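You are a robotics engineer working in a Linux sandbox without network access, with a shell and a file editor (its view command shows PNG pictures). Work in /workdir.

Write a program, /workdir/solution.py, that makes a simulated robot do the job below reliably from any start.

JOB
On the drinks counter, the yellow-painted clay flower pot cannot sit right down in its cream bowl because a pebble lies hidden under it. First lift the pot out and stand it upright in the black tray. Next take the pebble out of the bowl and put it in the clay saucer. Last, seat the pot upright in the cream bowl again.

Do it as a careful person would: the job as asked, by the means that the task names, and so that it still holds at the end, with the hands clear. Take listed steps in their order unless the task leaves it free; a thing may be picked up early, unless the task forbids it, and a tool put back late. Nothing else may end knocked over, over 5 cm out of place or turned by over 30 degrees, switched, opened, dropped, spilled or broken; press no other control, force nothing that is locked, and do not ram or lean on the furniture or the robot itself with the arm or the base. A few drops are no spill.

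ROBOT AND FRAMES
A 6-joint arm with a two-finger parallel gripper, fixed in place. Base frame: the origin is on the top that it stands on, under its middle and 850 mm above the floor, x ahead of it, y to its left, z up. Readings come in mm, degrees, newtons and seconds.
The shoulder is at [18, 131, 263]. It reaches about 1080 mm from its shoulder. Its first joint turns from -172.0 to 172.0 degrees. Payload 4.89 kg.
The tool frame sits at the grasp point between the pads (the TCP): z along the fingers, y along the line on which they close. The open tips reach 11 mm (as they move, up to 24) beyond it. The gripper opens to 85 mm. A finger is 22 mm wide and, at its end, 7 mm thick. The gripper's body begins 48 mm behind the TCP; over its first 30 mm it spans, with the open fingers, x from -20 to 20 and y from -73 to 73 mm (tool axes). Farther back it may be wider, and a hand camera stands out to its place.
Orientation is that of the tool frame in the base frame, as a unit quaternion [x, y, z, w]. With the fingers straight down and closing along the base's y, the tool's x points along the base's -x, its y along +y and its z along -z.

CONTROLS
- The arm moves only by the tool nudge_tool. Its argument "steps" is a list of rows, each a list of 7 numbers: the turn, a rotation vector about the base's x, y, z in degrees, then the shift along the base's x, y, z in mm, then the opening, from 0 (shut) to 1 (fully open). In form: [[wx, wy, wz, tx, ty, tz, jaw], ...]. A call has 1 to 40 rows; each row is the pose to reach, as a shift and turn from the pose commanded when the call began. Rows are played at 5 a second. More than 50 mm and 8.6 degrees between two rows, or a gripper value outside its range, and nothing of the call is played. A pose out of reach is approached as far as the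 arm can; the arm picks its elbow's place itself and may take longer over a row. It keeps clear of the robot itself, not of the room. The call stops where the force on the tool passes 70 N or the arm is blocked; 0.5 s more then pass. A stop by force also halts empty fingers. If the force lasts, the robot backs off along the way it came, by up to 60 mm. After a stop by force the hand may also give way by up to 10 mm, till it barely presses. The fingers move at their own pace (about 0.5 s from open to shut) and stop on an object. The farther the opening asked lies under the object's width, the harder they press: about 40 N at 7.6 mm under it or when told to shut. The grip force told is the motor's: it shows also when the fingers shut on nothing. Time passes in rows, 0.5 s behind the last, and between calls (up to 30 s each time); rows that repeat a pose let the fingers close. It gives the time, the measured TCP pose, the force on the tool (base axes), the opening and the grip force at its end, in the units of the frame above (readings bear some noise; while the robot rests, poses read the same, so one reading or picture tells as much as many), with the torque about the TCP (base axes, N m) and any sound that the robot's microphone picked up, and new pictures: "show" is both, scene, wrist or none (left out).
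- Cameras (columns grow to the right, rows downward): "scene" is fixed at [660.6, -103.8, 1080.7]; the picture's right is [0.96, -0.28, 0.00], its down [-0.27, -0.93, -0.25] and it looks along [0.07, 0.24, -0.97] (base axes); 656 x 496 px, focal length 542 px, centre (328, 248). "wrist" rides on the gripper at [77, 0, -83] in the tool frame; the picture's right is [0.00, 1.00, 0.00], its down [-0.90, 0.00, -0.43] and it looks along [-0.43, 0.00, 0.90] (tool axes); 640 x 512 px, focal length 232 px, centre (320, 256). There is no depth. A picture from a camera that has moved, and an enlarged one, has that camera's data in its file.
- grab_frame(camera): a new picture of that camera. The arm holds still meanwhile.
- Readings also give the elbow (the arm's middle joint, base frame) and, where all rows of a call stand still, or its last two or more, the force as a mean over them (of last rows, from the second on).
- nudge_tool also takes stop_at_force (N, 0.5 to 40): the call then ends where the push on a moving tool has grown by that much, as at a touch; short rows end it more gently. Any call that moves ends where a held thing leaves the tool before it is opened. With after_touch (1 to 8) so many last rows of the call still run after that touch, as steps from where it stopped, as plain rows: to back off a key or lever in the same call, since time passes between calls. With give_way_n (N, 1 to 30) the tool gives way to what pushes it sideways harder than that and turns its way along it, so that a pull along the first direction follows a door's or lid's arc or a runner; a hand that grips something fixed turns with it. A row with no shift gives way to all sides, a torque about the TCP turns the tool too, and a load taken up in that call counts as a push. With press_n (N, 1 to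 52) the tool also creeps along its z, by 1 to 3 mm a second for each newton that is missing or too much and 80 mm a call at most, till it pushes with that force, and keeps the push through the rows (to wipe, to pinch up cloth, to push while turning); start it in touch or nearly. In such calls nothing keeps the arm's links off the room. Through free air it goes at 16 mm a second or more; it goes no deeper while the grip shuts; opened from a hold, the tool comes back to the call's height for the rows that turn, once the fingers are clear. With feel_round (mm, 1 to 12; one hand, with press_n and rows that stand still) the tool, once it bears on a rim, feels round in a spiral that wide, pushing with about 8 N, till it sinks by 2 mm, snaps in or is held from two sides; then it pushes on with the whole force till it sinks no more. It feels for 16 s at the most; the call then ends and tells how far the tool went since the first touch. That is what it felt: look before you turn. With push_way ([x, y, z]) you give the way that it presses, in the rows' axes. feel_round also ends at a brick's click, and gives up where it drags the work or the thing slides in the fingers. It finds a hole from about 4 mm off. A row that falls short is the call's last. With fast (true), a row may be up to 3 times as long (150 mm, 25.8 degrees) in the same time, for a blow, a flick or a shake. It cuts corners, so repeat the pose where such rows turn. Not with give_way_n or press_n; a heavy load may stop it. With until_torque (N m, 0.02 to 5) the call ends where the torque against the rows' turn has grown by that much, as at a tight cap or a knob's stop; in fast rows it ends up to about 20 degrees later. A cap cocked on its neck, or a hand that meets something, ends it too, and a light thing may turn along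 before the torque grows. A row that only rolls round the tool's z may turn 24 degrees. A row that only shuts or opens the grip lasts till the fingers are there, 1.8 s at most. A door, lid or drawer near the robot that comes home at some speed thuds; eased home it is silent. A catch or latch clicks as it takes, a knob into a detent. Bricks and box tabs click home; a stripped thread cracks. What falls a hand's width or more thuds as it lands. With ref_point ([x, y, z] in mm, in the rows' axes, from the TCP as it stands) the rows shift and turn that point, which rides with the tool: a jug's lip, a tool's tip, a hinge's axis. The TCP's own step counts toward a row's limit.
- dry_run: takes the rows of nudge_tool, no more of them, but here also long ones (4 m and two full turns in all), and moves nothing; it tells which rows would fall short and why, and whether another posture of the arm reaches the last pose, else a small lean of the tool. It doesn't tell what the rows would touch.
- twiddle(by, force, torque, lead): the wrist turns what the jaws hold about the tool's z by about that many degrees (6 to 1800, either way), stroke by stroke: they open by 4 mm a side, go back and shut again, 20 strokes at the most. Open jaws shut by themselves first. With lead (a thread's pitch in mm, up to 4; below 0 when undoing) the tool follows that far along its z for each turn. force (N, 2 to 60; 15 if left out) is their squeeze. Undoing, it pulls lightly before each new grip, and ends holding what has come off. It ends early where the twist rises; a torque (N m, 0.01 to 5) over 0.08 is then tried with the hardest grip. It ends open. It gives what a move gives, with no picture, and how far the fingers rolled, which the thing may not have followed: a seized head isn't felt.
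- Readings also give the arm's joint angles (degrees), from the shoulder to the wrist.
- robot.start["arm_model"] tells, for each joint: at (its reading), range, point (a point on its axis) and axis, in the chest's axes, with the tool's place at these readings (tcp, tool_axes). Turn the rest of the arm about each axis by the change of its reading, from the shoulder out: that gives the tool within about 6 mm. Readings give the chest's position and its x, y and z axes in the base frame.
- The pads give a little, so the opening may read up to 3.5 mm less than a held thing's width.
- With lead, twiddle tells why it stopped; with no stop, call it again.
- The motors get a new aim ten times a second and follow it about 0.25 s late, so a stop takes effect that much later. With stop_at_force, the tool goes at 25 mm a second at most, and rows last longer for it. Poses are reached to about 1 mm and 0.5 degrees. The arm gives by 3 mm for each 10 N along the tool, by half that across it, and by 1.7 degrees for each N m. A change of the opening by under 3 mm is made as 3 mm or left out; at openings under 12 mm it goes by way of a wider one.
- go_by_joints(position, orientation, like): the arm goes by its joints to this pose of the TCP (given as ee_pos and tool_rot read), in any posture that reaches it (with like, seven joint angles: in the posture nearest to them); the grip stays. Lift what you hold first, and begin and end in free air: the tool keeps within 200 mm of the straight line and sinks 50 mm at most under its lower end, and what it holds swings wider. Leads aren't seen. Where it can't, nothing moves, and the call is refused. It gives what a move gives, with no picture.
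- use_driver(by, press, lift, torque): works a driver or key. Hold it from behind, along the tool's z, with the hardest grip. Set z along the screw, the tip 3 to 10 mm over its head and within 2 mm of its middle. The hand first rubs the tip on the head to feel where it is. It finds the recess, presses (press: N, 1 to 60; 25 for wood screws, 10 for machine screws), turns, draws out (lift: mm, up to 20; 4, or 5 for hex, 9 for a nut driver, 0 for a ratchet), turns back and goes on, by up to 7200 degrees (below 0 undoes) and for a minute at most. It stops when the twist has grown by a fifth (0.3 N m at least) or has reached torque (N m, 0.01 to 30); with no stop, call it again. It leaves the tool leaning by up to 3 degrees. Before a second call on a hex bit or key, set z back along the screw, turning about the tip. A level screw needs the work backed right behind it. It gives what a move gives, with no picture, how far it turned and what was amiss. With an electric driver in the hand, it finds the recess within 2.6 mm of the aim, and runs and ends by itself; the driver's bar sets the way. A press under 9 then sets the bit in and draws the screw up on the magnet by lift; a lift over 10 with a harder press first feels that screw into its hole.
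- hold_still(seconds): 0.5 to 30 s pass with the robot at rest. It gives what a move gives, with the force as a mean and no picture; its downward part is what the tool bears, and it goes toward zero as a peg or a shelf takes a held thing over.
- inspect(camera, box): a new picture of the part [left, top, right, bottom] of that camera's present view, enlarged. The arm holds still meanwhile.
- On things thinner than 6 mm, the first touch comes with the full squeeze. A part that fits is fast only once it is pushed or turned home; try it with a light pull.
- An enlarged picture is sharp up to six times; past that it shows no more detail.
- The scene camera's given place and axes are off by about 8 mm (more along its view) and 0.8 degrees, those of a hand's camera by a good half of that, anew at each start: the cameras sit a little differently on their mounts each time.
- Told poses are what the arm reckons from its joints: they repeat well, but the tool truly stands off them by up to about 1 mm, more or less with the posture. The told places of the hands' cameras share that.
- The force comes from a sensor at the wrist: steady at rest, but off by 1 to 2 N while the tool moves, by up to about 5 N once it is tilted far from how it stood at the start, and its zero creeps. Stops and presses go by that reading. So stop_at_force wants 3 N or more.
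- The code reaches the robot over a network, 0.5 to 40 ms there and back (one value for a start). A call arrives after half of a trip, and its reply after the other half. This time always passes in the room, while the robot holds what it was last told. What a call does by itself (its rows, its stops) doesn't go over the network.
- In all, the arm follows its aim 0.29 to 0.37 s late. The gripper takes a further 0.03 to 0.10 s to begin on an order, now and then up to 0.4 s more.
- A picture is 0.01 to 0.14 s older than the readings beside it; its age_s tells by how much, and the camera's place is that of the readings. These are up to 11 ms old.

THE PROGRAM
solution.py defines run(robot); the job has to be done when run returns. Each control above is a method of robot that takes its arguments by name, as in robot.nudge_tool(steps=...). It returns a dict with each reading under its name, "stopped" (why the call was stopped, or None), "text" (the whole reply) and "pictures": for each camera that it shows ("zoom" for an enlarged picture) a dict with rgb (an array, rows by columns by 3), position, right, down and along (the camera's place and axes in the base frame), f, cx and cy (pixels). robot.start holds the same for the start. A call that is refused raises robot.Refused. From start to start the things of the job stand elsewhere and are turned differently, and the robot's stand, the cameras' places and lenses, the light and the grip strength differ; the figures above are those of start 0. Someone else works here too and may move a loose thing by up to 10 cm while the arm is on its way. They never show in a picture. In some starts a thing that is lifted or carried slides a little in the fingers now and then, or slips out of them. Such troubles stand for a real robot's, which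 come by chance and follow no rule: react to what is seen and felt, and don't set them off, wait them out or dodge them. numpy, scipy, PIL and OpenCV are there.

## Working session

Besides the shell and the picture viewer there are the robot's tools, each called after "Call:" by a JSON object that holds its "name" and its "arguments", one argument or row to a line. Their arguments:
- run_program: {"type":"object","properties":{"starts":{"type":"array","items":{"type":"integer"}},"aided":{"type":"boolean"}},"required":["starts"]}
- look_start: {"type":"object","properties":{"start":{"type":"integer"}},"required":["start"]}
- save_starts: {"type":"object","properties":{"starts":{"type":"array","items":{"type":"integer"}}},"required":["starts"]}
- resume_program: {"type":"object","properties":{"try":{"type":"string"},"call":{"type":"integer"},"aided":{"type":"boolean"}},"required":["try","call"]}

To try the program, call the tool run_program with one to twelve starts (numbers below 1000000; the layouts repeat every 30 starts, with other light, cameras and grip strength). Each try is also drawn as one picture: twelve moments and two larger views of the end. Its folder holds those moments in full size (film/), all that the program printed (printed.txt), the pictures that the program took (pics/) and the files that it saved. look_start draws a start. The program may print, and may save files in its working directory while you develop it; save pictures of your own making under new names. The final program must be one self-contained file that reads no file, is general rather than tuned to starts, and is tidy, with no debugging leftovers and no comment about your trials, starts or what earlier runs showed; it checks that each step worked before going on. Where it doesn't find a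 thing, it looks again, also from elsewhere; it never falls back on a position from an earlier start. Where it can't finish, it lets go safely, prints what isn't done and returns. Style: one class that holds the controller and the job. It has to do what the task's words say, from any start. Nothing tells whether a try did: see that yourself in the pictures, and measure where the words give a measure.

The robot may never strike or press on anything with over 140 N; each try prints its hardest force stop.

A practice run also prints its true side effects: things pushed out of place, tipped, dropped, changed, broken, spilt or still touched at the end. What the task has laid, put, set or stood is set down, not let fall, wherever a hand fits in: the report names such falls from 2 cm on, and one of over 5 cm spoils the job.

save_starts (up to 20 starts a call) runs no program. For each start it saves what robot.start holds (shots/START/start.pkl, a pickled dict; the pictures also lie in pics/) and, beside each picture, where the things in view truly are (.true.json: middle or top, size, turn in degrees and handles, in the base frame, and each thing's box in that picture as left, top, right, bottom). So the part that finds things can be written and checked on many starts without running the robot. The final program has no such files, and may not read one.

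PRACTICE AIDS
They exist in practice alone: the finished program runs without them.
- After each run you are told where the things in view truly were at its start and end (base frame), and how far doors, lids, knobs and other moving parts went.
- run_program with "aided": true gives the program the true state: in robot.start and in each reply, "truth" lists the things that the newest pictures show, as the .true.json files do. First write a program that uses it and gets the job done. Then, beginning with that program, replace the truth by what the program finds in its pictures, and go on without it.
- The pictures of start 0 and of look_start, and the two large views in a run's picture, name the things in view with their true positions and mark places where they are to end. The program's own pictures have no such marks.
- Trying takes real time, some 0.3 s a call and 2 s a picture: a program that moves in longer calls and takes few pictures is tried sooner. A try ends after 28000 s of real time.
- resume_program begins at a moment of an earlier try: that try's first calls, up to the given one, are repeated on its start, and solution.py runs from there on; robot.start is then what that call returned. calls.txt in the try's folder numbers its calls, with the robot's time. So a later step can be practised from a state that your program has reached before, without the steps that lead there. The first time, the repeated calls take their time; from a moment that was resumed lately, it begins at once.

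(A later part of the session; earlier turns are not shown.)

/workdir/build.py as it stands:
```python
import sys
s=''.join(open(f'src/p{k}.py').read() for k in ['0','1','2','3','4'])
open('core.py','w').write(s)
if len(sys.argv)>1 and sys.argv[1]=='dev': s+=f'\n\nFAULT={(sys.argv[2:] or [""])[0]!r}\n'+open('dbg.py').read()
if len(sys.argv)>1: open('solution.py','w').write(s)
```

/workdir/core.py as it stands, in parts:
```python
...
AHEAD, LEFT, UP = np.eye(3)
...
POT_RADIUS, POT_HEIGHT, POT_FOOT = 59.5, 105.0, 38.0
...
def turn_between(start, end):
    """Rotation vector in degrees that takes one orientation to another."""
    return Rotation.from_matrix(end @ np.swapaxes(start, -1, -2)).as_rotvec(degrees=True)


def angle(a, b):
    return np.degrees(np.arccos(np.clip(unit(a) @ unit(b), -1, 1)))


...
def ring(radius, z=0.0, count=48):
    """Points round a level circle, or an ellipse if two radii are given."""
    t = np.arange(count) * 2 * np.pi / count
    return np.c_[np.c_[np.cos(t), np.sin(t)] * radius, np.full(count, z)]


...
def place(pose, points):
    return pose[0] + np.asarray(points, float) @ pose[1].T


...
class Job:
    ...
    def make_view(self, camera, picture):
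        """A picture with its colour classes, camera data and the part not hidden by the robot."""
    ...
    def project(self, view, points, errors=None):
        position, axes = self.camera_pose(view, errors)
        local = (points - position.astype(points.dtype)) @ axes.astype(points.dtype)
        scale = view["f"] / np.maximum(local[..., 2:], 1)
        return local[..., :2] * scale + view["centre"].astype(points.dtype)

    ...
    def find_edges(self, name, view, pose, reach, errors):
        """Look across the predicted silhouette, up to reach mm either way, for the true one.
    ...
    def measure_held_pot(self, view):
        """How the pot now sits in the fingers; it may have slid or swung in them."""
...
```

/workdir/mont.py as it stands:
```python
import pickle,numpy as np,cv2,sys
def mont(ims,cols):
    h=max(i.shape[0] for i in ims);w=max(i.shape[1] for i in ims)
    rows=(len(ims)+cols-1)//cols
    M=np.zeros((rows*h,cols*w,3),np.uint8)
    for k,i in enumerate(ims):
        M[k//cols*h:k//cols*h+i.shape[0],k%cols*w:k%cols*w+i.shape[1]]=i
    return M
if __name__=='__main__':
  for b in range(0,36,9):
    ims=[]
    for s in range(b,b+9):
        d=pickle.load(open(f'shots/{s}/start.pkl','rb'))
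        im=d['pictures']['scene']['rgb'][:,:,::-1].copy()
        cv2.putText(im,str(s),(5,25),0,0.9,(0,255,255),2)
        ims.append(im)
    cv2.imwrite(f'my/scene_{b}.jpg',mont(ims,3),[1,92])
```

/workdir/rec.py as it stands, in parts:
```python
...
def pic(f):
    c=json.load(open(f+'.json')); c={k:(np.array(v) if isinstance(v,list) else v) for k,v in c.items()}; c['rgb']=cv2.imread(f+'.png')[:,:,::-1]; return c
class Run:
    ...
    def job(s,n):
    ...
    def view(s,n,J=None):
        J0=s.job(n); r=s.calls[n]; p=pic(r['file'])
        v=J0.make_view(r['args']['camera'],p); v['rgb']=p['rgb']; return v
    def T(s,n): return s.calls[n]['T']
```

Call:
{"name": "run_program", "arguments": {
  "starts": [140,141,142,143,144,145,146,147,148,149]
}}

```text
start 140: the program ran to its end; ended at 163 s after 95 calls; force stops 0; side effects: none; picture: runs/026_start140/film.png
truly, at the start (base frame, mm): painted flower pot middle [765.0, 79.0, 107.0], turned -89.0 degrees; soil block tray middle [524.0, 102.0, 43.0], turned 133.0 degrees; large clay saucer middle [1031.0, -87.0, 41.0], turned -60.0 degrees; snack bowl middle [784.0, 80.0, 61.0], turned -90.0 degrees; kettle lid middle [804.0, -211.0, 245.0], turned to -0.0 degrees (shut 0.0, open 82.0); kettle middle [776.0, -210.0, 144.0], turned 180.0 degrees; kettle switch middle [752.0, -114.0, 68.0], turned to 0.0 degrees (shut 0.0, open 14.0); kettle base middle [808.0, -210.0, 42.0], turned 180.0 degrees
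truly, at the end (base frame, mm): painted flower pot middle [785.0, 64.0, 88.0], turned -96.0 degrees; soil block tray middle [524.0, 102.0, 43.0], turned 133.0 degrees; painted pebble middle [1026.0, -92.0, 48.0], turned -61.0 degrees; large clay saucer middle [1031.0, -87.0, 41.0], turned -60.0 degrees; snack bowl middle [786.0, 64.0, 61.0], turned -92.0 degrees; kettle lid middle [804.0, -211.0, 245.0], turned to -0.0 degrees (shut 0.0, open 82.0); popcorn maker switch middle [1114.0, -204.0, 163.0], turned to -0.0 degrees (shut 0.0, open 44.0); kettle middle [776.0, -210.0, 144.0], turned 180.0 degrees; kettle switch middle [752.0, -114.0, 68.0], turned to 0.0 degrees (shut 0.0, open 14.0); kettle base middle [808.0, -210.0, 42.0], turned 180.0 degrees
truly, parts that move: kettle lid turns from 0 (shut) to 82 (open) degrees: -0 at the start, -0 to -0 on the way, -0 at the end; kettle switch turns from 0 (shut) to 14 (open) degrees: 0 at the start, 0 to 0 on the way, 0 at the end; drink mats drawer slides from 0 (shut) to 330 (open) mm: 0 at the start, 0 to 0 on the way, 0 at the end; popcorn maker switch turns from 0 (shut) to 44 (open) degrees: -0 at the start, -0 to -0 on the way, -0 at the end; spoons drawer slides from 0 (shut) to 330 (open) mm: 0 at the start, 0 to 0 on the way, 0 at the end
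Setback: the pot met the bowl's wall
Done: the pebble lies in the saucer and the pot sits upright in the bowl.

start 141: the program ran to its end; ended at 158 s after 90 calls; force stops 0; side effects: none; picture: runs/026_start141/film.png
truly, at the start (base frame, mm): painted flower pot middle [801.0, 25.0, 107.0], turned -89.0 degrees; soil block tray middle [418.0, -88.0, 43.0], turned -54.0 degrees; large clay saucer middle [994.0, 153.0, 41.0], turned 59.0 degrees; snack bowl middle [820.0, 26.0, 61.0], turned -90.0 degrees
truly, at the end (base frame, mm): painted flower pot middle [819.0, 25.0, 88.0], turned -86.0 degrees; soil block tray middle [418.0, -88.0, 43.0], turned -54.0 degrees; painted pebble middle [991.0, 155.0, 48.0], turned -56.0 degrees; large clay saucer middle [994.0, 153.0, 41.0], turned 59.0 degrees; snack bowl middle [819.0, 25.0, 61.0], turned -91.0 degrees; kettle lid middle [754.0, -211.0, 245.0], turned to -0.0 degrees (shut 0.0, open 82.0); kettle switch middle [702.0, -114.0, 68.0], turned to 0.0 degrees (shut 0.0, open 14.0)
truly, parts that move: kettle lid turns from 0 (shut) to 82 (open) degrees: -0 at the start, -0 to -0 on the way, -0 at the end; kettle switch turns from 0 (shut) to 14 (open) degrees: 0 at the start, 0 to 0 on the way, 0 at the end; popcorn maker switch turns from 0 (shut) to 44 (open) degrees: -0 at the start, -0 to -0 on the way, -0 at the end; spoons drawer slides from 0 (shut) to 330 (open) mm: 0 at the start, 0 to 0 on the way, 0 at the end; patio heater dial turns from 0 (shut) to 140 (open) degrees: -0 at the start, -0 to -0 on the way, -0 at the end
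Done: the pebble lies in the saucer and the pot sits upright in the bowl.

start 142: the program ran to its end; ended at 166 s after 91 calls; force stops 0; side effects: none; picture: runs/026_start142/film.png
truly, at the start (base frame, mm): painted flower pot middle [674.0, 129.0, 107.0], turned -89.0 degrees; soil block tray middle [310.0, 7.0, 43.0], turned -58.0 degrees; large clay saucer middle [997.0, 35.0, 41.0], turned -88.0 degrees; snack bowl middle [693.0, 130.0, 61.0], turned -90.0 degrees; kettle lid middle [754.0, -161.0, 245.0], turned to -0.0 degrees (shut 0.0, open 82.0); kettle switch middle [702.0, -64.0, 68.0], turned to 0.0 degrees (shut 0.0, open 14.0); kettle middle [727.0, -160.0, 144.0], turned 180.0 degrees
truly, at the end (base frame, mm): painted flower pot middle [694.0, 132.0, 88.0], turned -104.0 degrees; soil block tray middle [310.0, 7.0, 43.0], turned -58.0 degrees; painted pebble middle [996.0, 37.0, 48.0], turned -72.0 degrees; large clay saucer middle [997.0, 35.0, 41.0], turned -88.0 degrees; snack bowl middle [694.0, 132.0, 61.0], turned -90.0 degrees; popcorn maker switch middle [1064.0, -154.0, 163.0], turned to -0.0 degrees (shut 0.0, open 44.0); kettle lid middle [754.0, -161.0, 245.0], turned to -0.0 degrees (shut 0.0, open 82.0); kettle switch middle [702.0, -64.0, 68.0], turned to 0.0 degrees (shut 0.0, open 14.0); kettle middle [727.0, -160.0, 144.0], turned 180.0 degrees; kettle base middle [758.0, -160.0, 42.0], turned 180.0 degrees
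truly, parts that move: kettle lid turns from 0 (shut) to 82 (open) degrees: -0 at the start, -0 to -0 on the way, -0 at the end; kettle switch turns from 0 (shut) to 14 (open) degrees: 0 at the start, 0 to 0 on the way, 0 at the end; popcorn maker switch turns from 0 (shut) to 44 (open) degrees: -0 at the start, -0 to -0 on the way, -0 at the end; drink mats drawer slides from 0 (shut) to 330 (open) mm: 0 at the start, 0 to 0 on the way, 0 at the end; patio heater dial turns from 0 (shut) to 140 (open) degrees: -0 at the start, -0 to -0 on the way, -0 at the end; spoons drawer slides from 0 (shut) to 330 (open) mm: 0 at the start, 0 to 0 on the way, 0 at the end
Done: the pebble lies in the saucer and the pot sits upright in the bowl.

start 143: the program ran to its end; ended at 152 s after 91 calls; force stops 0; side effects: none; picture: runs/026_start143/film.png
truly, at the start (base frame, mm): painted flower pot middle [801.0, 79.0, 107.0], turned -89.0 degrees; soil block tray middle [570.0, 71.0, 43.0], turned -154.0 degrees; large clay saucer middle [980.0, 38.0, 41.0], turned -4.0 degrees; snack bowl middle [820.0, 80.0, 61.0], turned -90.0 degrees; kettle lid middle [804.0, -211.0, 245.0], turned to -0.0 degrees (shut 0.0, open 82.0); kettle switch middle [752.0, -114.0, 68.0], turned to 0.0 degrees (shut 0.0, open 14.0)
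truly, at the end (base frame, mm): painted flower pot middle [818.0, 78.0, 88.0], turned -95.0 degrees; soil block tray middle [570.0, 71.0, 43.0], turned -154.0 degrees; painted pebble middle [984.0, 41.0, 48.0], turned -71.0 degrees; large clay saucer middle [980.0, 38.0, 41.0], turned -4.0 degrees; snack bowl middle [818.0, 79.0, 61.0], turned -92.0 degrees; kettle lid middle [804.0, -211.0, 245.0], turned to -0.0 degrees (shut 0.0, open 82.0); kettle switch middle [752.0, -114.0, 68.0], turned to 0.0 degrees (shut 0.0, open 14.0); kettle middle [776.0, -210.0, 144.0], turned 180.0 degrees; kettle base middle [808.0, -210.0, 42.0], turned 180.0 degrees
truly, parts that move: kettle lid turns from 0 (shut) to 82 (open) degrees: -0 at the start, -0 to -0 on the way, -0 at the end; kettle switch turns from 0 (shut) to 14 (open) degrees: 0 at the start, 0 to 0 on the way, 0 at the end; popcorn maker switch turns from 0 (shut) to 44 (open) degrees: -0 at the start, -0 to -0 on the way, -0 at the end; spoons drawer slides from 0 (shut) to 330 (open) mm: 0 at the start, 0 to 0 on the way, 0 at the end; drink mats drawer slides from 0 (shut) to 330 (open) mm: 0 at the start, 0 to 0 on the way, 0 at the end
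Done: the pebble lies in the saucer and the pot sits upright in the bowl.

start 144: the program ran to its end; ended at 162 s after 92 calls; force stops 0; side effects: none; picture: runs/026_start144/film.png
truly, at the start (base frame, mm): painted flower pot middle [630.0, -432.0, 107.0], turned -134.0 degrees; soil block tray middle [453.0, -165.0, 43.0], turned 112.0 degrees; large clay saucer middle [882.0, -634.0, 41.0], turned 128.0 degrees; snack bowl middle [644.0, -445.0, 61.0], turned -135.0 degrees; kettle lid middle [420.0, -576.0, 245.0], turned to -0.0 degrees (shut 0.0, open 82.0); kettle middle [401.0, -556.0, 144.0], turned 135.0 degrees; kettle switch middle [452.0, -471.0, 68.0], turned to 0.0 degrees (shut 0.0, open 14.0); kettle base middle [423.0, -578.0, 42.0], turned 135.0 degrees
truly, at the end (base frame, mm): painted flower pot middle [642.0, -443.0, 88.0], turned -141.0 degrees; soil block tray middle [453.0, -165.0, 43.0], turned 112.0 degrees; painted pebble middle [881.0, -637.0, 48.0], turned -59.0 degrees; large clay saucer middle [882.0, -634.0, 41.0], turned 128.0 degrees; snack bowl middle [643.0, -443.0, 61.0], turned -135.0 degrees; popcorn maker switch middle [644.0, -790.0, 163.0], turned to -0.0 degrees (shut 0.0, open 44.0); spoons drawer middle [839.0, -646.0, -93.0], slid to 0.0 (shut 0.0, open 330.0); kettle lid middle [420.0, -576.0, 245.0], turned to -0.0 degrees (shut 0.0, open 82.0)
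truly, parts that move: kettle lid turns from 0 (shut) to 82 (open) degrees: -0 at the start, -0 to -0 on the way, -0 at the end; kettle switch turns from 0 (shut) to 14 (open) degrees: 0 at the start, 0 to 0 on the way, 0 at the end; popcorn maker switch turns from 0 (shut) to 44 (open) degrees: -0 at the start, -0 to -0 on the way, -0 at the end; spoons drawer slides from 0 (shut) to 330 (open) mm: 0 at the start, 0 to 0 on the way, 0 at the end; drink mats drawer slides from 0 (shut) to 330 (open) mm: 0 at the start, 0 to 0 on the way, 0 at the end
Done: the pebble lies in the saucer and the pot sits upright in the bowl.

start 145: the program ran to its end; ended at 193 s after 109 calls; force stops 0; side effects: none; picture: runs/026_start145/film.png
truly, at the start (base frame, mm): painted flower pot middle [628.0, -375.0, 107.0], turned -134.0 degrees; soil block tray middle [373.0, -121.0, 43.0], turned 93.0 degrees; painted pebble middle [644.0, -388.0, 46.0], turned -134.0 degrees; large clay saucer middle [918.0, -547.0, 41.0], turned -134.0 degrees; snack bowl middle [643.0, -388.0, 61.0], turned -135.0 degrees; kettle switch middle [452.0, -471.0, 68.0], turned to 0.0 degrees (shut 0.0, open 14.0); kettle lid middle [420.0, -576.0, 245.0], turned to -0.0 degrees (shut 0.0, open 82.0)
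truly, at the end (base frame, mm): painted flower pot middle [639.0, -389.0, 88.0], turned -125.0 degrees; soil block tray middle [373.0, -121.0, 43.0], turned 93.0 degrees; painted pebble middle [918.0, -545.0, 48.0], turned -62.0 degrees; large clay saucer middle [918.0, -547.0, 41.0], turned -134.0 degrees; snack bowl middle [639.0, -390.0, 61.0], turned -136.0 degrees; popcorn maker switch middle [644.0, -790.0, 163.0], turned to -0.0 degrees (shut 0.0, open 44.0)
truly, parts that move: kettle switch turns from 0 (shut) to 14 (open) degrees: 0 at the start, 0 to 0 on the way, 0 at the end; kettle lid turns from 0 (shut) to 82 (open) degrees: -0 at the start, -0 to -0 on the way, -0 at the end; popcorn maker switch turns from 0 (shut) to 44 (open) degrees: -0 at the start, -0 to -0 on the way, -0 at the end; drink mats drawer slides from 0 (shut) to 330 (open) mm: 0 at the start, 0 to 0 on the way, 0 at the end; spoons drawer slides from 0 (shut) to 330 (open) mm: 0 at the start, 0 to 0 on the way, 0 at the end
Setback: the pebble slipped out of the fingers
Done: the pebble lies in the saucer and the pot sits upright in the bowl.

start 146: the program ran to its end; ended at 164 s after 89 calls; force stops 0; side effects: none; picture: runs/026_start146/film.png
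truly, at the start (base frame, mm): painted flower pot middle [933.0, 79.0, 107.0], turned -89.0 degrees; soil block tray middle [624.0, 116.0, 43.0], turned -12.0 degrees; large clay saucer middle [1080.0, -92.0, 41.0], turned 161.0 degrees; snack bowl middle [952.0, 80.0, 61.0], turned -90.0 degrees
truly, at the end (base frame, mm): painted flower pot middle [949.0, 81.0, 88.0], turned -95.0 degrees; soil block tray middle [624.0, 116.0, 43.0], turned -12.0 degrees; painted pebble middle [1073.0, -96.0, 48.0], turned -36.0 degrees; large clay saucer middle [1080.0, -92.0, 41.0], turned 161.0 degrees; snack bowl middle [950.0, 80.0, 61.0], turned -91.0 degrees; popcorn maker switch middle [1114.0, -204.0, 163.0], turned to -0.0 degrees (shut 0.0, open 44.0); kettle lid middle [804.0, -211.0, 245.0], turned to -0.0 degrees (shut 0.0, open 82.0); kettle middle [776.0, -210.0, 144.0], turned 180.0 degrees; kettle switch middle [752.0, -114.0, 68.0], turned to 0.0 degrees (shut 0.0, open 14.0); kettle base middle [808.0, -210.0, 42.0], turned 180.0 degrees; festoon dimmer dial middle [805.0, -445.0, 425.0], turned to -0.0 degrees (shut 0.0, open 140.0)
truly, parts that move: kettle lid turns from 0 (shut) to 82 (open) degrees: -0 at the start, -0 to -0 on the way, -0 at the end; kettle switch turns from 0 (shut) to 14 (open) degrees: 0 at the start, 0 to 0 on the way, 0 at the end; popcorn maker switch turns from 0 (shut) to 44 (open) degrees: -0 at the start, -0 to -0 on the way, -0 at the end; spoons drawer slides from 0 (shut) to 330 (open) mm: 0 at the start, 0 to 0 on the way, 0 at the end; drink mats drawer slides from 0 (shut) to 330 (open) mm: 0 at the start, 0 to 0 on the way, 0 at the end; festoon dimmer dial turns from 0 (shut) to 140 (open) degrees: -0 at the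 start, -0 to -0 on the way, -0 at the end
Done: the pebble lies in the saucer and the pot sits upright in the bowl.

start 147: the program ran to its end; ended at 159 s after 89 calls; force stops 0; side effects: none; picture: runs/026_start147/film.png
truly, at the start (base frame, mm): painted flower pot middle [780.0, 79.0, 107.0], turned -89.0 degrees; soil block tray middle [483.0, 46.0, 43.0], turned -30.0 degrees; large clay saucer middle [1082.0, 35.0, 41.0], turned -116.0 degrees; snack bowl middle [799.0, 80.0, 61.0], turned -90.0 degrees; patio heater dial middle [695.0, -445.0, 425.0], turned to -0.0 degrees (shut 0.0, open 140.0)
truly, at the end (base frame, mm): painted flower pot middle [799.0, 79.0, 88.0], turned -95.0 degrees; soil block tray middle [483.0, 46.0, 43.0], turned -30.0 degrees; painted pebble middle [1084.0, 35.0, 48.0], turned -22.0 degrees; large clay saucer middle [1082.0, 35.0, 41.0], turned -116.0 degrees; snack bowl middle [799.0, 80.0, 61.0], turned -91.0 degrees; popcorn maker switch middle [1114.0, -204.0, 163.0], turned to -0.0 degrees (shut 0.0, open 44.0); kettle lid middle [805.0, -211.0, 245.0], turned to -0.0 degrees (shut 0.0, open 82.0); kettle switch middle [753.0, -113.0, 68.0], turned to 0.0 degrees (shut 0.0, open 14.0); kettle middle [777.0, -210.0, 144.0], turned -180.0 degrees; kettle base middle [808.0, -210.0, 42.0], turned 180.0 degrees
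truly, parts that move: patio heater dial turns from 0 (shut) to 140 (open) degrees: -0 at the start, -0 to -0 on the way, -0 at the end; kettle lid turns from 0 (shut) to 82 (open) degrees: -0 at the start, -0 to -0 on the way, -0 at the end; kettle switch turns from 0 (shut) to 14 (open) degrees: 0 at the start, 0 to 0 on the way, 0 at the end; drink mats drawer slides from 0 (shut) to 330 (open) mm: 0 at the start, 0 to 0 on the way, 0 at the end; popcorn maker switch turns from 0 (shut) to 44 (open) degrees: -0 at the start, -0 to -0 on the way, -0 at the end
Done: the pebble lies in the saucer and the pot sits upright in the bowl.

start 148: the program ran to its end; ended at 199 s after 118 calls; force stops 0; side effects: none; picture: runs/026_start148/film.png
truly, at the start (base frame, mm): painted flower pot middle [706.0, 129.0, 107.0], turned -89.0 degrees; soil block tray middle [558.0, 87.0, 43.0], turned -91.0 degrees; large clay saucer middle [989.0, 63.0, 41.0], turned 107.0 degrees; snack bowl middle [725.0, 130.0, 61.0], turned -90.0 degrees; patio heater dial middle [695.0, -395.0, 425.0], turned to -0.0 degrees (shut 0.0, open 140.0); kettle lid middle [804.0, -161.0, 245.0], turned to -0.0 degrees (shut 0.0, open 82.0); kettle middle [777.0, -160.0, 144.0], turned 180.0 degrees; kettle switch middle [752.0, -64.0, 68.0], turned to 0.0 degrees (shut 0.0, open 14.0); kettle base middle [808.0, -160.0, 42.0], turned 180.0 degrees
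truly, at the end (base frame, mm): painted flower pot middle [725.0, 131.0, 88.0], turned -92.0 degrees; soil block tray middle [558.0, 87.0, 43.0], turned -91.0 degrees; painted pebble middle [990.0, 65.0, 48.0], turned -60.0 degrees; large clay saucer middle [990.0, 63.0, 41.0], turned 108.0 degrees; snack bowl middle [725.0, 131.0, 61.0], turned -90.0 degrees; kettle lid middle [804.0, -161.0, 245.0], turned to -0.0 degrees (shut 0.0, open 82.0); kettle switch middle [752.0, -64.0, 68.0], turned to 0.0 degrees (shut 0.0, open 14.0); popcorn maker switch middle [1114.0, -154.0, 163.0], turned to -0.0 degrees (shut 0.0, open 44.0); kettle middle [777.0, -160.0, 144.0], turned 180.0 degrees; kettle base middle [808.0, -160.0, 42.0], turned 180.0 degrees
truly, parts that move: patio heater dial turns from 0 (shut) to 140 (open) degrees: -0 at the start, -0 to -0 on the way, -0 at the end; kettle lid turns from 0 (shut) to 82 (open) degrees: -0 at the start, -0 to -0 on the way, -0 at the end; kettle switch turns from 0 (shut) to 14 (open) degrees: 0 at the start, 0 to 0 on the way, 0 at the end; popcorn maker switch turns from 0 (shut) to 44 (open) degrees: -0 at the start, -0 to -0 on the way, -0 at the end; spoons drawer slides from 0 (shut) to 330 (open) mm: 0 at the start, 0 to 0 on the way, 0 at the end
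Setback: the pebble slipped out of the fingers
Setback: the pebble slipped out of the fingers
Done: the pebble lies in the saucer and the pot sits upright in the bowl.

start 149: the program ran to its end; ended at 159 s after 89 calls; force stops 0; side effects: none; picture: runs/026_start149/film.png
truly, at the start (base frame, mm): painted flower pot middle [851.0, 125.0, 107.0], turned -89.0 degrees; soil block tray middle [499.0, 18.0, 43.0], turned -67.0 degrees; large clay saucer middle [1098.0, -79.0, 43.0], turned -168.0 degrees; snack bowl middle [870.0, 126.0, 61.0], turned -90.0 degrees
truly, at the end (base frame, mm): painted flower pot middle [868.0, 126.0, 88.0], turned -98.0 degrees; soil block tray middle [499.0, 18.0, 43.0], turned -67.0 degrees; painted pebble middle [1094.0, -85.0, 49.0], turned -44.0 degrees; large clay saucer middle [1098.0, -79.0, 43.0], turned -168.0 degrees; snack bowl middle [868.0, 125.0, 61.0], turned -92.0 degrees; popcorn maker switch middle [1114.0, -204.0, 163.0], turned to -0.0 degrees (shut 0.0, open 44.0); kettle lid middle [805.0, -211.0, 245.0], turned to -0.0 degrees (shut 0.0, open 82.0); kettle middle [777.0, -210.0, 144.0], turned -180.0 degrees; kettle switch middle [753.0, -113.0, 68.0], turned to 0.0 degrees (shut 0.0, open 14.0); kettle base middle [808.0, -210.0, 42.0], turned 180.0 degrees
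truly, parts that move: kettle lid turns from 0 (shut) to 82 (open) degrees: -0 at the start, -0 to -0 on the way, -0 at the end; kettle switch turns from 0 (shut) to 14 (open) degrees: 0 at the start, 0 to 0 on the way, 0 at the end; popcorn maker switch turns from 0 (shut) to 44 (open) degrees: -0 at the start, -0 to -0 on the way, -0 at the end; drink mats drawer slides from 0 (shut) to 330 (open) mm: 0 at the start, 0 to 0 on the way, 0 at the end; spoons drawer slides from 0 (shut) to 330 (open) mm: 0 at the start, 0 to 0 on the way, 0 at the end
Done: the pebble lies in the saucer and the pot sits upright in the bowl.
```

```bash
cd /workdir && ls runs/026_start140 runs/026_start140/pics | head -70; sed -n 66,96p runs/026_start140/calls.txt | cut -c1-260
```

```text
runs/026_start140:
calls.txt
film
film.png
pics
printed.txt
solution.py

runs/026_start140/pics:
000_scene.json
000_scene.png
000_wrist.json
000_wrist.png
001_scene.json
001_scene.png
004_wrist.json
004_wrist.png
008_wrist.json
008_wrist.png
010_wrist.json
010_wrist.png
013_wrist.json
013_wrist.png
015_wrist.json
015_wrist.png
018_wrist.json
018_wrist.png
020_wrist.json
020_wrist.png
024_wrist.json
024_wrist.png
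029_wrist.json
029_wrist.png
033_wrist.json
033_wrist.png
036_wrist.json
036_wrist.png
044_wrist.json
044_wrist.png
047_wrist.json
047_wrist.png
048_scene.json
048_scene.png
050_wrist.json
050_wrist.png
053_wrist.json
053_wrist.png
056_wrist.json
056_wrist.png
067_wrist.json
067_wrist.png
076_wrist.json
076_wrist.png
080_wrist.json
080_wrist.png
082_wrist.json
082_wrist.png
086_wrist.json
086_wrist.png
090_wrist.json
090_wrist.png
094_wrist.json
094_wrist.png
099_wrist.json
099_wrist.png
101_wrist.json
101_wrist.png
105_wrist.json
105_wrist.png
112_wrist.json
66 117.0 s nudge_tool
67 118.9 s nudge_tool
68 118.9 s grab_frame
69 121.4 s nudge_tool
70 123.2 s nudge_tool
71 124.5 s nudge_tool
72 124.5 s grab_frame
73 126.6 s nudge_tool
74 130.1 s nudge_tool
75 130.2 s grab_frame
76 131.3 s nudge_tool
77 134.3 s nudge_tool
78 136.3 s nudge_tool
79 136.5 s grab_frame
80 137.7 s nudge_tool
81 137.7 s grab_frame
82 138.7 s nudge_tool
83 141.7 s nudge_tool
84 141.8 s grab_frame
85 142.9 s nudge_tool
86 145.1 s nudge_tool
87 146.7 s nudge_tool
88 148.9 s nudge_tool
89 152.2 s nudge_tool
90 152.3 s grab_frame
91 155.5 s nudge_tool
92 155.5 s grab_frame
93 160.4 s nudge_tool
94 160.4 s grab_frame
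95 162.9 s nudge_tool
```

View /workdir/runs/026_start140/film.png

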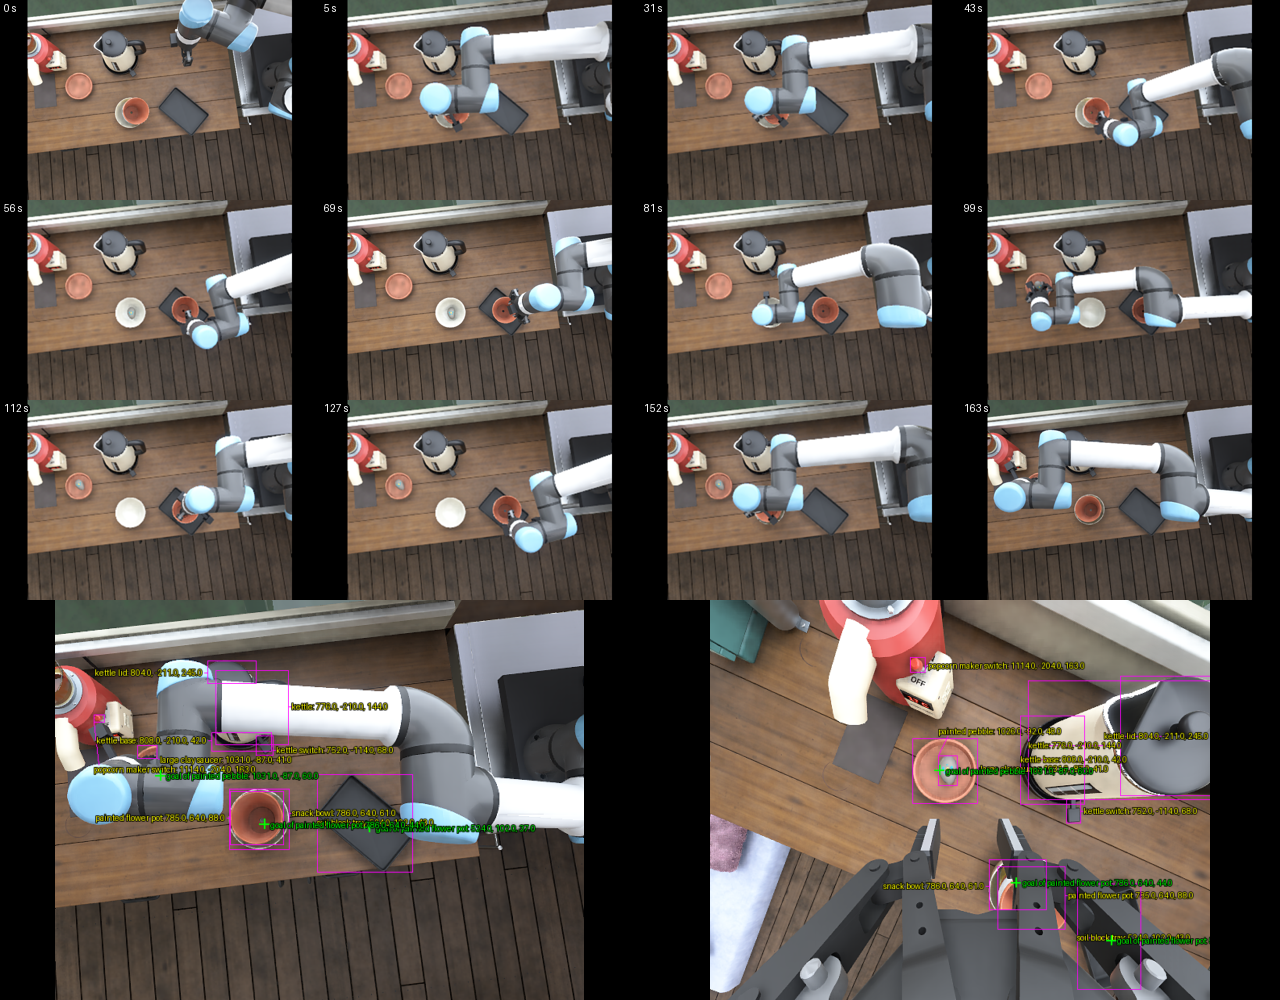

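```bash
cd /workdir && ls runs/026_start140/pics/*.png | tail -14; python3 - <<'E'
import glob,json,cv2,numpy as np
fs=sorted(glob.glob('runs/026_start140/pics/*_wrist.png'))[-10:-2]
ims=[]
for f in fs:
    im=cv2.imread(f); j=json.load(open(f[:-4]+'.json')); print(f[-13:],j.get('position'),j.get('along'),{k:v for k,v in j.items() if k in('age_s','clock')})
    cv2.putText(im,f[-13:-10],(5,25),0,0.9,(0,255,255),2); ims.append(cv2.resize(im,(480,384)))
cv2.imwrite('my/s140.png',np.vstack([np.hstack(ims[:4]),np.hstack(ims[4:])]))
E
```

```text
runs/026_start140/pics/056_wrist.png
runs/026_start140/pics/067_wrist.png
runs/026_start140/pics/076_wrist.png
runs/026_start140/pics/080_wrist.png
runs/026_start140/pics/082_wrist.png
runs/026_start140/pics/086_wrist.png
runs/026_start140/pics/090_wrist.png
runs/026_start140/pics/094_wrist.png
runs/026_start140/pics/099_wrist.png
runs/026_start140/pics/101_wrist.png
runs/026_start140/pics/105_wrist.png
runs/026_start140/pics/112_wrist.png
runs/026_start140/pics/114_wrist.png
runs/026_start140/pics/117_wrist.png
082_wrist.png [422.2, 85.3, 330.7] [0.5676, 0.1261, -0.8136] {'age_s': 0.033}
086_wrist.png [436.5, 166.4, 242.2] [0.4616, -0.1182, -0.8792] {'age_s': 0.031}
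090_wrist.png [436.3, 157.0, 219.9] [0.4683, -0.1019, -0.8777] {'age_s': 0.03}
094_wrist.png [696.6, 132.3, 275.4] [0.4573, -0.114, -0.882] {'age_s': 0.02}
099_wrist.png [700.7, 132.7, 267.2] [0.4463, -0.2115, -0.8695] {'age_s': 0.026}
101_wrist.png [697.9, 119.6, 282.8] [0.4727, -0.1136, -0.8739] {'age_s': 0.045}
105_wrist.png [697.7, 120.3, 227.7] [0.4635, -0.1013, -0.8803] {'age_s': 0.035}
112_wrist.png [746.1, 116.7, 345.7] [0.2497, -0.353, -0.9017] {'age_s': 0.015}
```

View /workdir/my/s140.png

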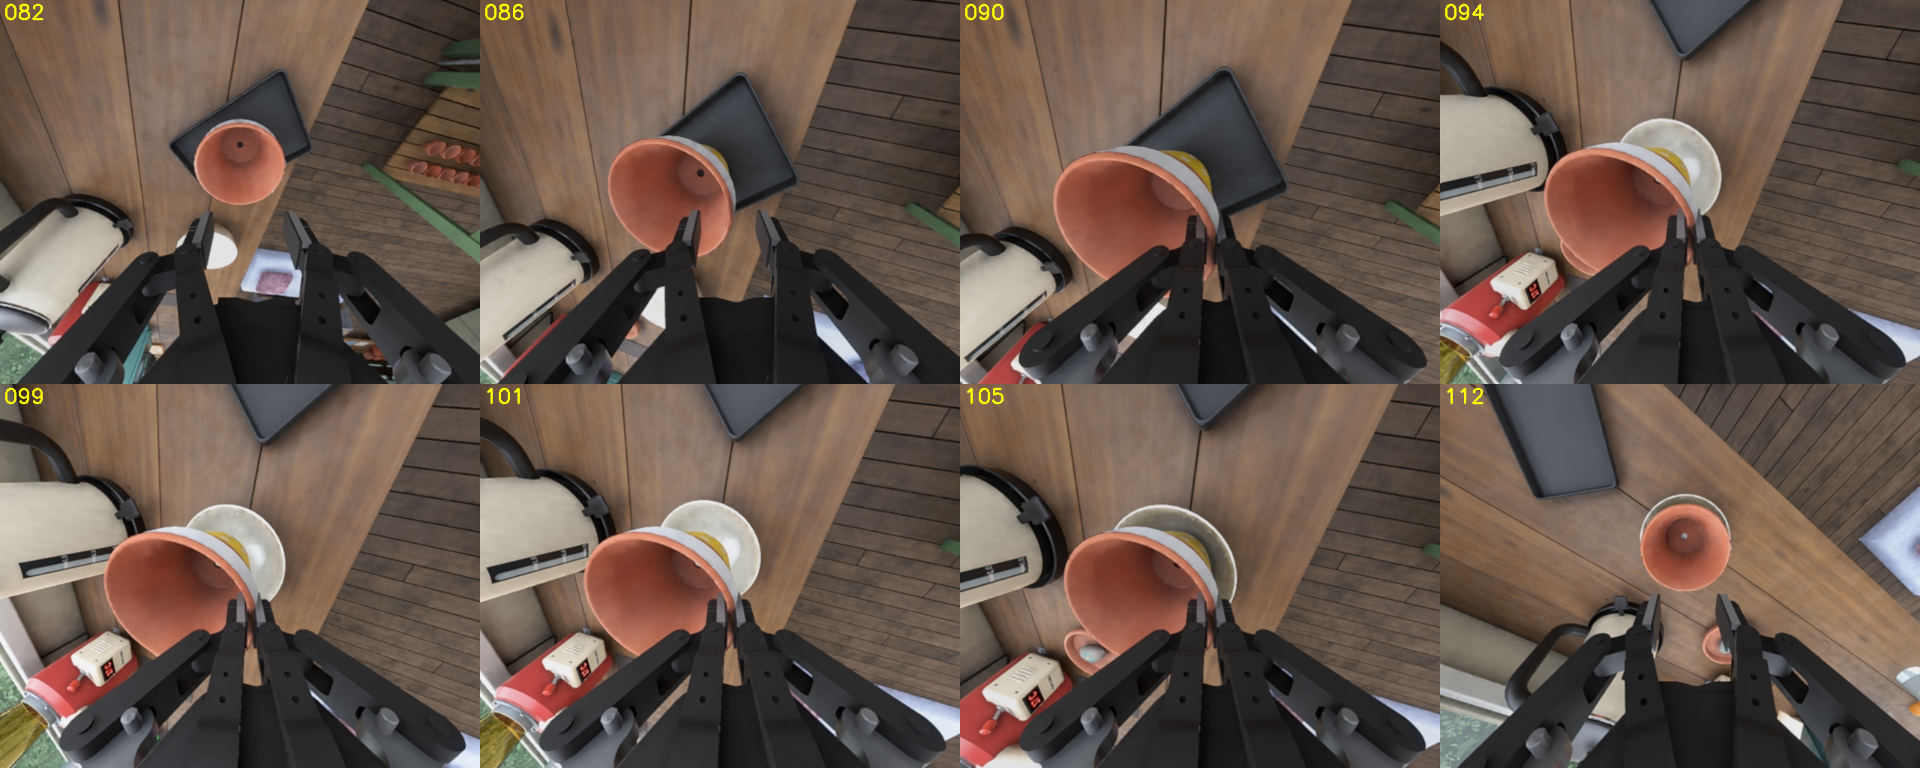

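```bash
cd /workdir && python3 build.py dev && cat rec.py
```

```text
import pickle,glob,json,types,numpy as np,cv2,os
from core import *
from mont import mont
np.set_printoptions(precision=1,suppress=True,linewidth=200)
def pic(f):
    c=json.load(open(f+'.json')); c={k:(np.array(v) if isinstance(v,list) else v) for k,v in c.items()}; c['rgb']=cv2.imread(f+'.png')[:,:,::-1]; return c
class Run:
    def __init__(s,pre):
        s.dir=f'runs/{pre}' if os.path.isdir(f'runs/{pre}') else sorted(glob.glob(f'runs/{pre}*'))[0]; s.calls={}
        f=open(s.dir+'/rec.pkl','rb')
        files=[x[:-4] for x in sorted(glob.glob(s.dir+'/pics/*.png'),key=lambda x:int(os.path.basename(x).split('_')[0])) if not os.path.basename(x).startswith('000')]
        while True:
            try: r=pickle.load(f)
            except EOFError: break
            if r['name'] in('grab_frame','inspect') and files: r['file']=files.pop(0)
            s.calls[r['n']]=r
        s.start=int(s.dir.split('start')[1].split('_')[0])
    def job(s,n):
        r=s.calls[n]
        d=pickle.load(open(s.dir+'/start.pkl','rb')) if os.path.exists(s.dir+'/start.pkl') else pickle.load(open(f'shots/{s.start}/start.pkl','rb'))
        J=Job(types.SimpleNamespace(start=d))
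        J.things=dict(r['things']); J.camera_errors=dict(r['errors']); J.holding=r['holding']; J.in_hand=r['in_hand']
        k=n
        while k and 'ee_pos' not in s.calls[k]['reply']: k-=1
        if k: J.note(s.calls[k]['reply'])
        return J
    def view(s,n,J=None):
        J0=s.job(n); r=s.calls[n]; p=pic(r['file'])
        v=J0.make_view(r['args']['camera'],p); v['rgb']=p['rgb']; return v
    def T(s,n): return s.calls[n]['T']
```

Call:
{"name": "run_program", "arguments": {
  "starts": [140,145,148],
  "aided": true
}}

```text
start 140: the program ran to its end; ended at 157 s after 88 calls; force stops 0; side effects: none; picture: runs/027_start140/film.png
truly, at the start (base frame, mm): painted flower pot middle [765.0, 79.0, 107.0], turned -89.0 degrees; soil block tray middle [524.0, 102.0, 43.0], turned 133.0 degrees; large clay saucer middle [1031.0, -87.0, 41.0], turned -60.0 degrees; snack bowl middle [784.0, 80.0, 61.0], turned -90.0 degrees; kettle lid middle [804.0, -211.0, 245.0], turned to -0.0 degrees (shut 0.0, open 82.0); kettle middle [776.0, -210.0, 144.0], turned 180.0 degrees; kettle switch middle [752.0, -114.0, 68.0], turned to 0.0 degrees (shut 0.0, open 14.0); kettle base middle [808.0, -210.0, 42.0], turned 180.0 degrees
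truly, at the end (base frame, mm): painted flower pot middle [782.0, 78.0, 88.0], turned -97.0 degrees; soil block tray middle [524.0, 102.0, 43.0], turned 133.0 degrees; painted pebble middle [1029.0, -89.0, 48.0], turned -72.0 degrees; large clay saucer middle [1031.0, -87.0, 41.0], turned -60.0 degrees; snack bowl middle [783.0, 78.0, 61.0], turned -92.0 degrees; kettle lid middle [804.0, -211.0, 245.0], turned to -0.0 degrees (shut 0.0, open 82.0); popcorn maker switch middle [1114.0, -204.0, 163.0], turned to -0.0 degrees (shut 0.0, open 44.0); kettle middle [776.0, -210.0, 144.0], turned 180.0 degrees; kettle switch middle [752.0, -114.0, 68.0], turned to 0.0 degrees (shut 0.0, open 14.0); kettle base middle [808.0, -210.0, 42.0], turned 180.0 degrees
truly, parts that move: kettle lid turns from 0 (shut) to 82 (open) degrees: -0 at the start, -0 to -0 on the way, -0 at the end; kettle switch turns from 0 (shut) to 14 (open) degrees: 0 at the start, 0 to 0 on the way, 0 at the end; drink mats drawer slides from 0 (shut) to 330 (open) mm: 0 at the start, 0 to 0 on the way, 0 at the end; popcorn maker switch turns from 0 (shut) to 44 (open) degrees: -0 at the start, -0 to -0 on the way, -0 at the end; spoons drawer slides from 0 (shut) to 330 (open) mm: 0 at the start, 0 to 0 on the way, 0 at the end
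Done: the pebble lies in the saucer and the pot sits upright in the bowl.

start 145: the program ran to its end; ended at 170 s after 94 calls; force stops 0; side effects: none; picture: runs/027_start145/film.png
truly, at the start (base frame, mm): painted flower pot middle [628.0, -375.0, 107.0], turned -134.0 degrees; soil block tray middle [373.0, -121.0, 43.0], turned 93.0 degrees; painted pebble middle [644.0, -388.0, 46.0], turned -134.0 degrees; large clay saucer middle [918.0, -547.0, 41.0], turned -134.0 degrees; snack bowl middle [643.0, -388.0, 61.0], turned -135.0 degrees; kettle switch middle [452.0, -471.0, 68.0], turned to 0.0 degrees (shut 0.0, open 14.0); kettle lid middle [420.0, -576.0, 245.0], turned to -0.0 degrees (shut 0.0, open 82.0)
truly, at the end (base frame, mm): painted flower pot middle [641.0, -386.0, 88.0], turned -147.0 degrees; soil block tray middle [373.0, -121.0, 43.0], turned 93.0 degrees; painted pebble middle [918.0, -551.0, 48.0], turned -53.0 degrees; large clay saucer middle [918.0, -547.0, 41.0], turned -134.0 degrees; snack bowl middle [641.0, -387.0, 61.0], turned -136.0 degrees; popcorn maker switch middle [644.0, -790.0, 163.0], turned to -0.0 degrees (shut 0.0, open 44.0)
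truly, parts that move: kettle switch turns from 0 (shut) to 14 (open) degrees: 0 at the start, 0 to 0 on the way, 0 at the end; kettle lid turns from 0 (shut) to 82 (open) degrees: -0 at the start, -0 to -0 on the way, -0 at the end; popcorn maker switch turns from 0 (shut) to 44 (open) degrees: -0 at the start, -0 to -0 on the way, -0 at the end; drink mats drawer slides from 0 (shut) to 330 (open) mm: 0 at the start, 0 to 0 on the way, 0 at the end; spoons drawer slides from 0 (shut) to 330 (open) mm: 0 at the start, 0 to 0 on the way, 0 at the end
Done: the pebble lies in the saucer and the pot sits upright in the bowl.

start 148: the program ran to its end; ended at 157 s after 89 calls; force stops 0; side effects: none; picture: runs/027_start148/film.png
truly, at the start (base frame, mm): painted flower pot middle [706.0, 129.0, 107.0], turned -89.0 degrees; soil block tray middle [558.0, 87.0, 43.0], turned -91.0 degrees; large clay saucer middle [989.0, 63.0, 41.0], turned 107.0 degrees; snack bowl middle [725.0, 130.0, 61.0], turned -90.0 degrees; patio heater dial middle [695.0, -395.0, 425.0], turned to -0.0 degrees (shut 0.0, open 140.0); kettle lid middle [804.0, -161.0, 245.0], turned to -0.0 degrees (shut 0.0, open 82.0); kettle middle [777.0, -160.0, 144.0], turned 180.0 degrees; kettle switch middle [752.0, -64.0, 68.0], turned to 0.0 degrees (shut 0.0, open 14.0); kettle base middle [808.0, -160.0, 42.0], turned 180.0 degrees
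truly, at the end (base frame, mm): painted flower pot middle [726.0, 129.0, 88.0], turned -90.0 degrees; soil block tray middle [558.0, 87.0, 43.0], turned -91.0 degrees; painted pebble middle [987.0, 65.0, 48.0], turned -72.0 degrees; large clay saucer middle [989.0, 63.0, 41.0], turned 107.0 degrees; snack bowl middle [725.0, 130.0, 61.0], turned -90.0 degrees; kettle lid middle [804.0, -161.0, 245.0], turned to -0.0 degrees (shut 0.0, open 82.0); kettle switch middle [752.0, -64.0, 68.0], turned to 0.0 degrees (shut 0.0, open 14.0); popcorn maker switch middle [1114.0, -154.0, 163.0], turned to -0.0 degrees (shut 0.0, open 44.0); kettle middle [777.0, -160.0, 144.0], turned 180.0 degrees; kettle base middle [808.0, -160.0, 42.0], turned 180.0 degrees
truly, parts that move: patio heater dial turns from 0 (shut) to 140 (open) degrees: -0 at the start, -0 to -0 on the way, -0 at the end; kettle lid turns from 0 (shut) to 82 (open) degrees: -0 at the start, -0 to -0 on the way, -0 at the end; kettle switch turns from 0 (shut) to 14 (open) degrees: 0 at the start, 0 to 0 on the way, 0 at the end; popcorn maker switch turns from 0 (shut) to 44 (open) degrees: -0 at the start, -0 to -0 on the way, -0 at the end
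Done: the pebble lies in the saucer and the pot sits upright in the bowl.
```

```bash
cd /workdir && grep -n "measure_held_pot" runs/027_start140/log.txt | cut -c1-200; cat > t27.py <<'E'
from rec import *
R=Run('027_start140')
n=[k for k,c in R.calls.items() if c['name']=='grab_frame' and c['holding']=='pot'][3]
J=R.job(n); v0=R.view(n); p0=pic(R.calls[n]['file'])
A0=np.array([p0['right'],p0['down'],p0['along']]).T
camR=J.pose[1].T@A0; camP=(p0['position']-J.pose[0])@J.pose[1]
for k in ('090','094','099','101','105'):
    p=pic(f'runs/026_start140/pics/{k}_wrist'); A=np.array([p['right'],p['down'],p['along']]).T
    Rm=Rotation.from_matrix(A@camR.T).as_matrix(); J.pose=(p['position']-Rm@camP,Rm)
    v=J.make_view('wrist',p); old=J.in_hand
    J.measure_held_pot(v)
    print(k,J.in_hand[0],'turn in tool',turn_between(old[1],J.in_hand[1]),'lean',angle(J.things['pot'][1][:,2],UP))
    if k=='094':
        im=np.ascontiguousarray(p['rgb'][:,:,::-1]); im=cv2.resize(im,None,fx=2,fy=2)
        for q in J.project(v,place(J.things['pot'],ring(POT_RADIUS))): cv2.circle(im,tuple(int(x) for x in 2*q+1),2,(0,255,0),-1)
        for q in J.find_edges('pot',v,J.things['pot'],3,J.camera_errors)[2]: cv2.circle(im,tuple(int(x) for x in 2*q+1),2,(255,0,0),-1)
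        cv2.imwrite('my/s140b.png',im[250:850,200:800])
E
python3 t27.py
```

```text
36:   [23] measure_held_pot pot w  [761.3  81.5 122. ] lean 21.5 ERR [-0.7  1.5 -3. ] tilt 21 yaw -92.0 s0.54a0.96 [  3.9 -52.4  -0.9] 
39:   [26] measure_held_pot pot w  [526.  100.4 158.2] lean 0.6 ERR [ 0.   1.4 -2.8] tilt 1 yaw -92.0 s0.56a1.00 [  3.5 -53.1  -0.2] 
43:   [29] measure_held_pot pot w  [525.5 102.   98.7] lean 0.2 ERR [ 0.5  1.  -3.3] tilt 1 yaw -92.0 s0.56a1.00 [  3.2 -52.8   0.3] 
92:   [72] measure_held_pot pot w  [521.6 104.8 103.4] lean 1.3 ERR [-0.4  0.8 -2.6] tilt 1 yaw -95.0 s0.54a1.00 [  0.5 -53.    0.7] 
95:   [75] measure_held_pot pot w  [782.   79.5 158.5] lean 0.6 ERR [-0.   1.5 -2.5] tilt 2 yaw -95.0 s0.54a0.96 [  0.6 -52.7   0.1] 
98:   [77] measure_held_pot pot w  [780.3  81.9 103. ] lean 1.3 ERR [-1.7  3.9 -0. ] tilt 2 yaw -95.0 s0.52a0.88 s0.54a0.92 s0.52a0.92 s0.52a0.88 [  1.2 -51.3  -2.5] 
090 [ -1.2 -53.5   2.1] turn in tool [-0.7 -0.3  0.1] lean 1.1426701383190727
094 [  1.9 -47.   -3.6] turn in tool [-6.5 -1.3  0.3] lean 6.381124011224059
099 [ -0.2 -51.    8.3] turn in tool [ 5.2  2.3 -0.6] lean 5.73986237173485
101 [ -1.1 -52.7  12.3] turn in tool [ 1.5 -0.2  0. ] lean 0.7718549967555911
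105 [ -0.2 -51.8  10. ] turn in tool [-0.8  1.  -0.2] lean 1.5135759366320574
```

View /workdir/my/s140b.png

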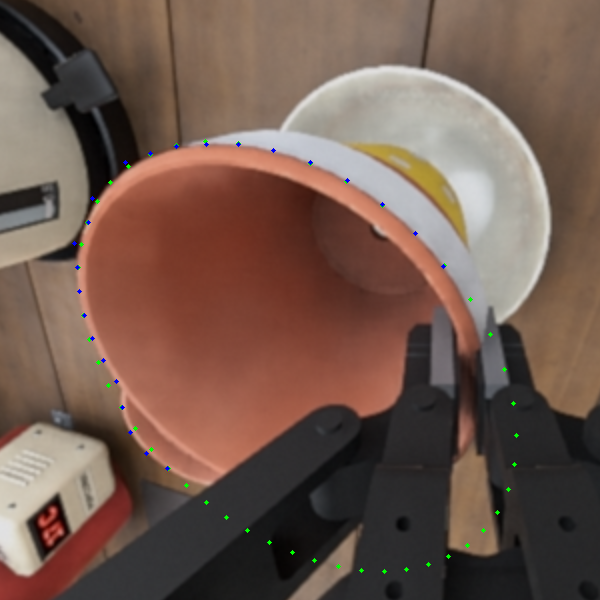

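```bash
cd /workdir && python3 - <<'E'
import cv2,numpy as np
a,b,c=[cv2.imread(f'runs/026_start140/pics/{k}_wrist.png')[140:420,100:400] for k in('090','094','101')]
mix=np.dstack([cv2.cvtColor(b,6),cv2.cvtColor(b,6),cv2.cvtColor(a,6)])
cv2.imwrite('my/s140c.png',cv2.resize(np.hstack([a,b,c]),None,fx=1.8,fy=1.8))
E
```

```text
(no output)
```

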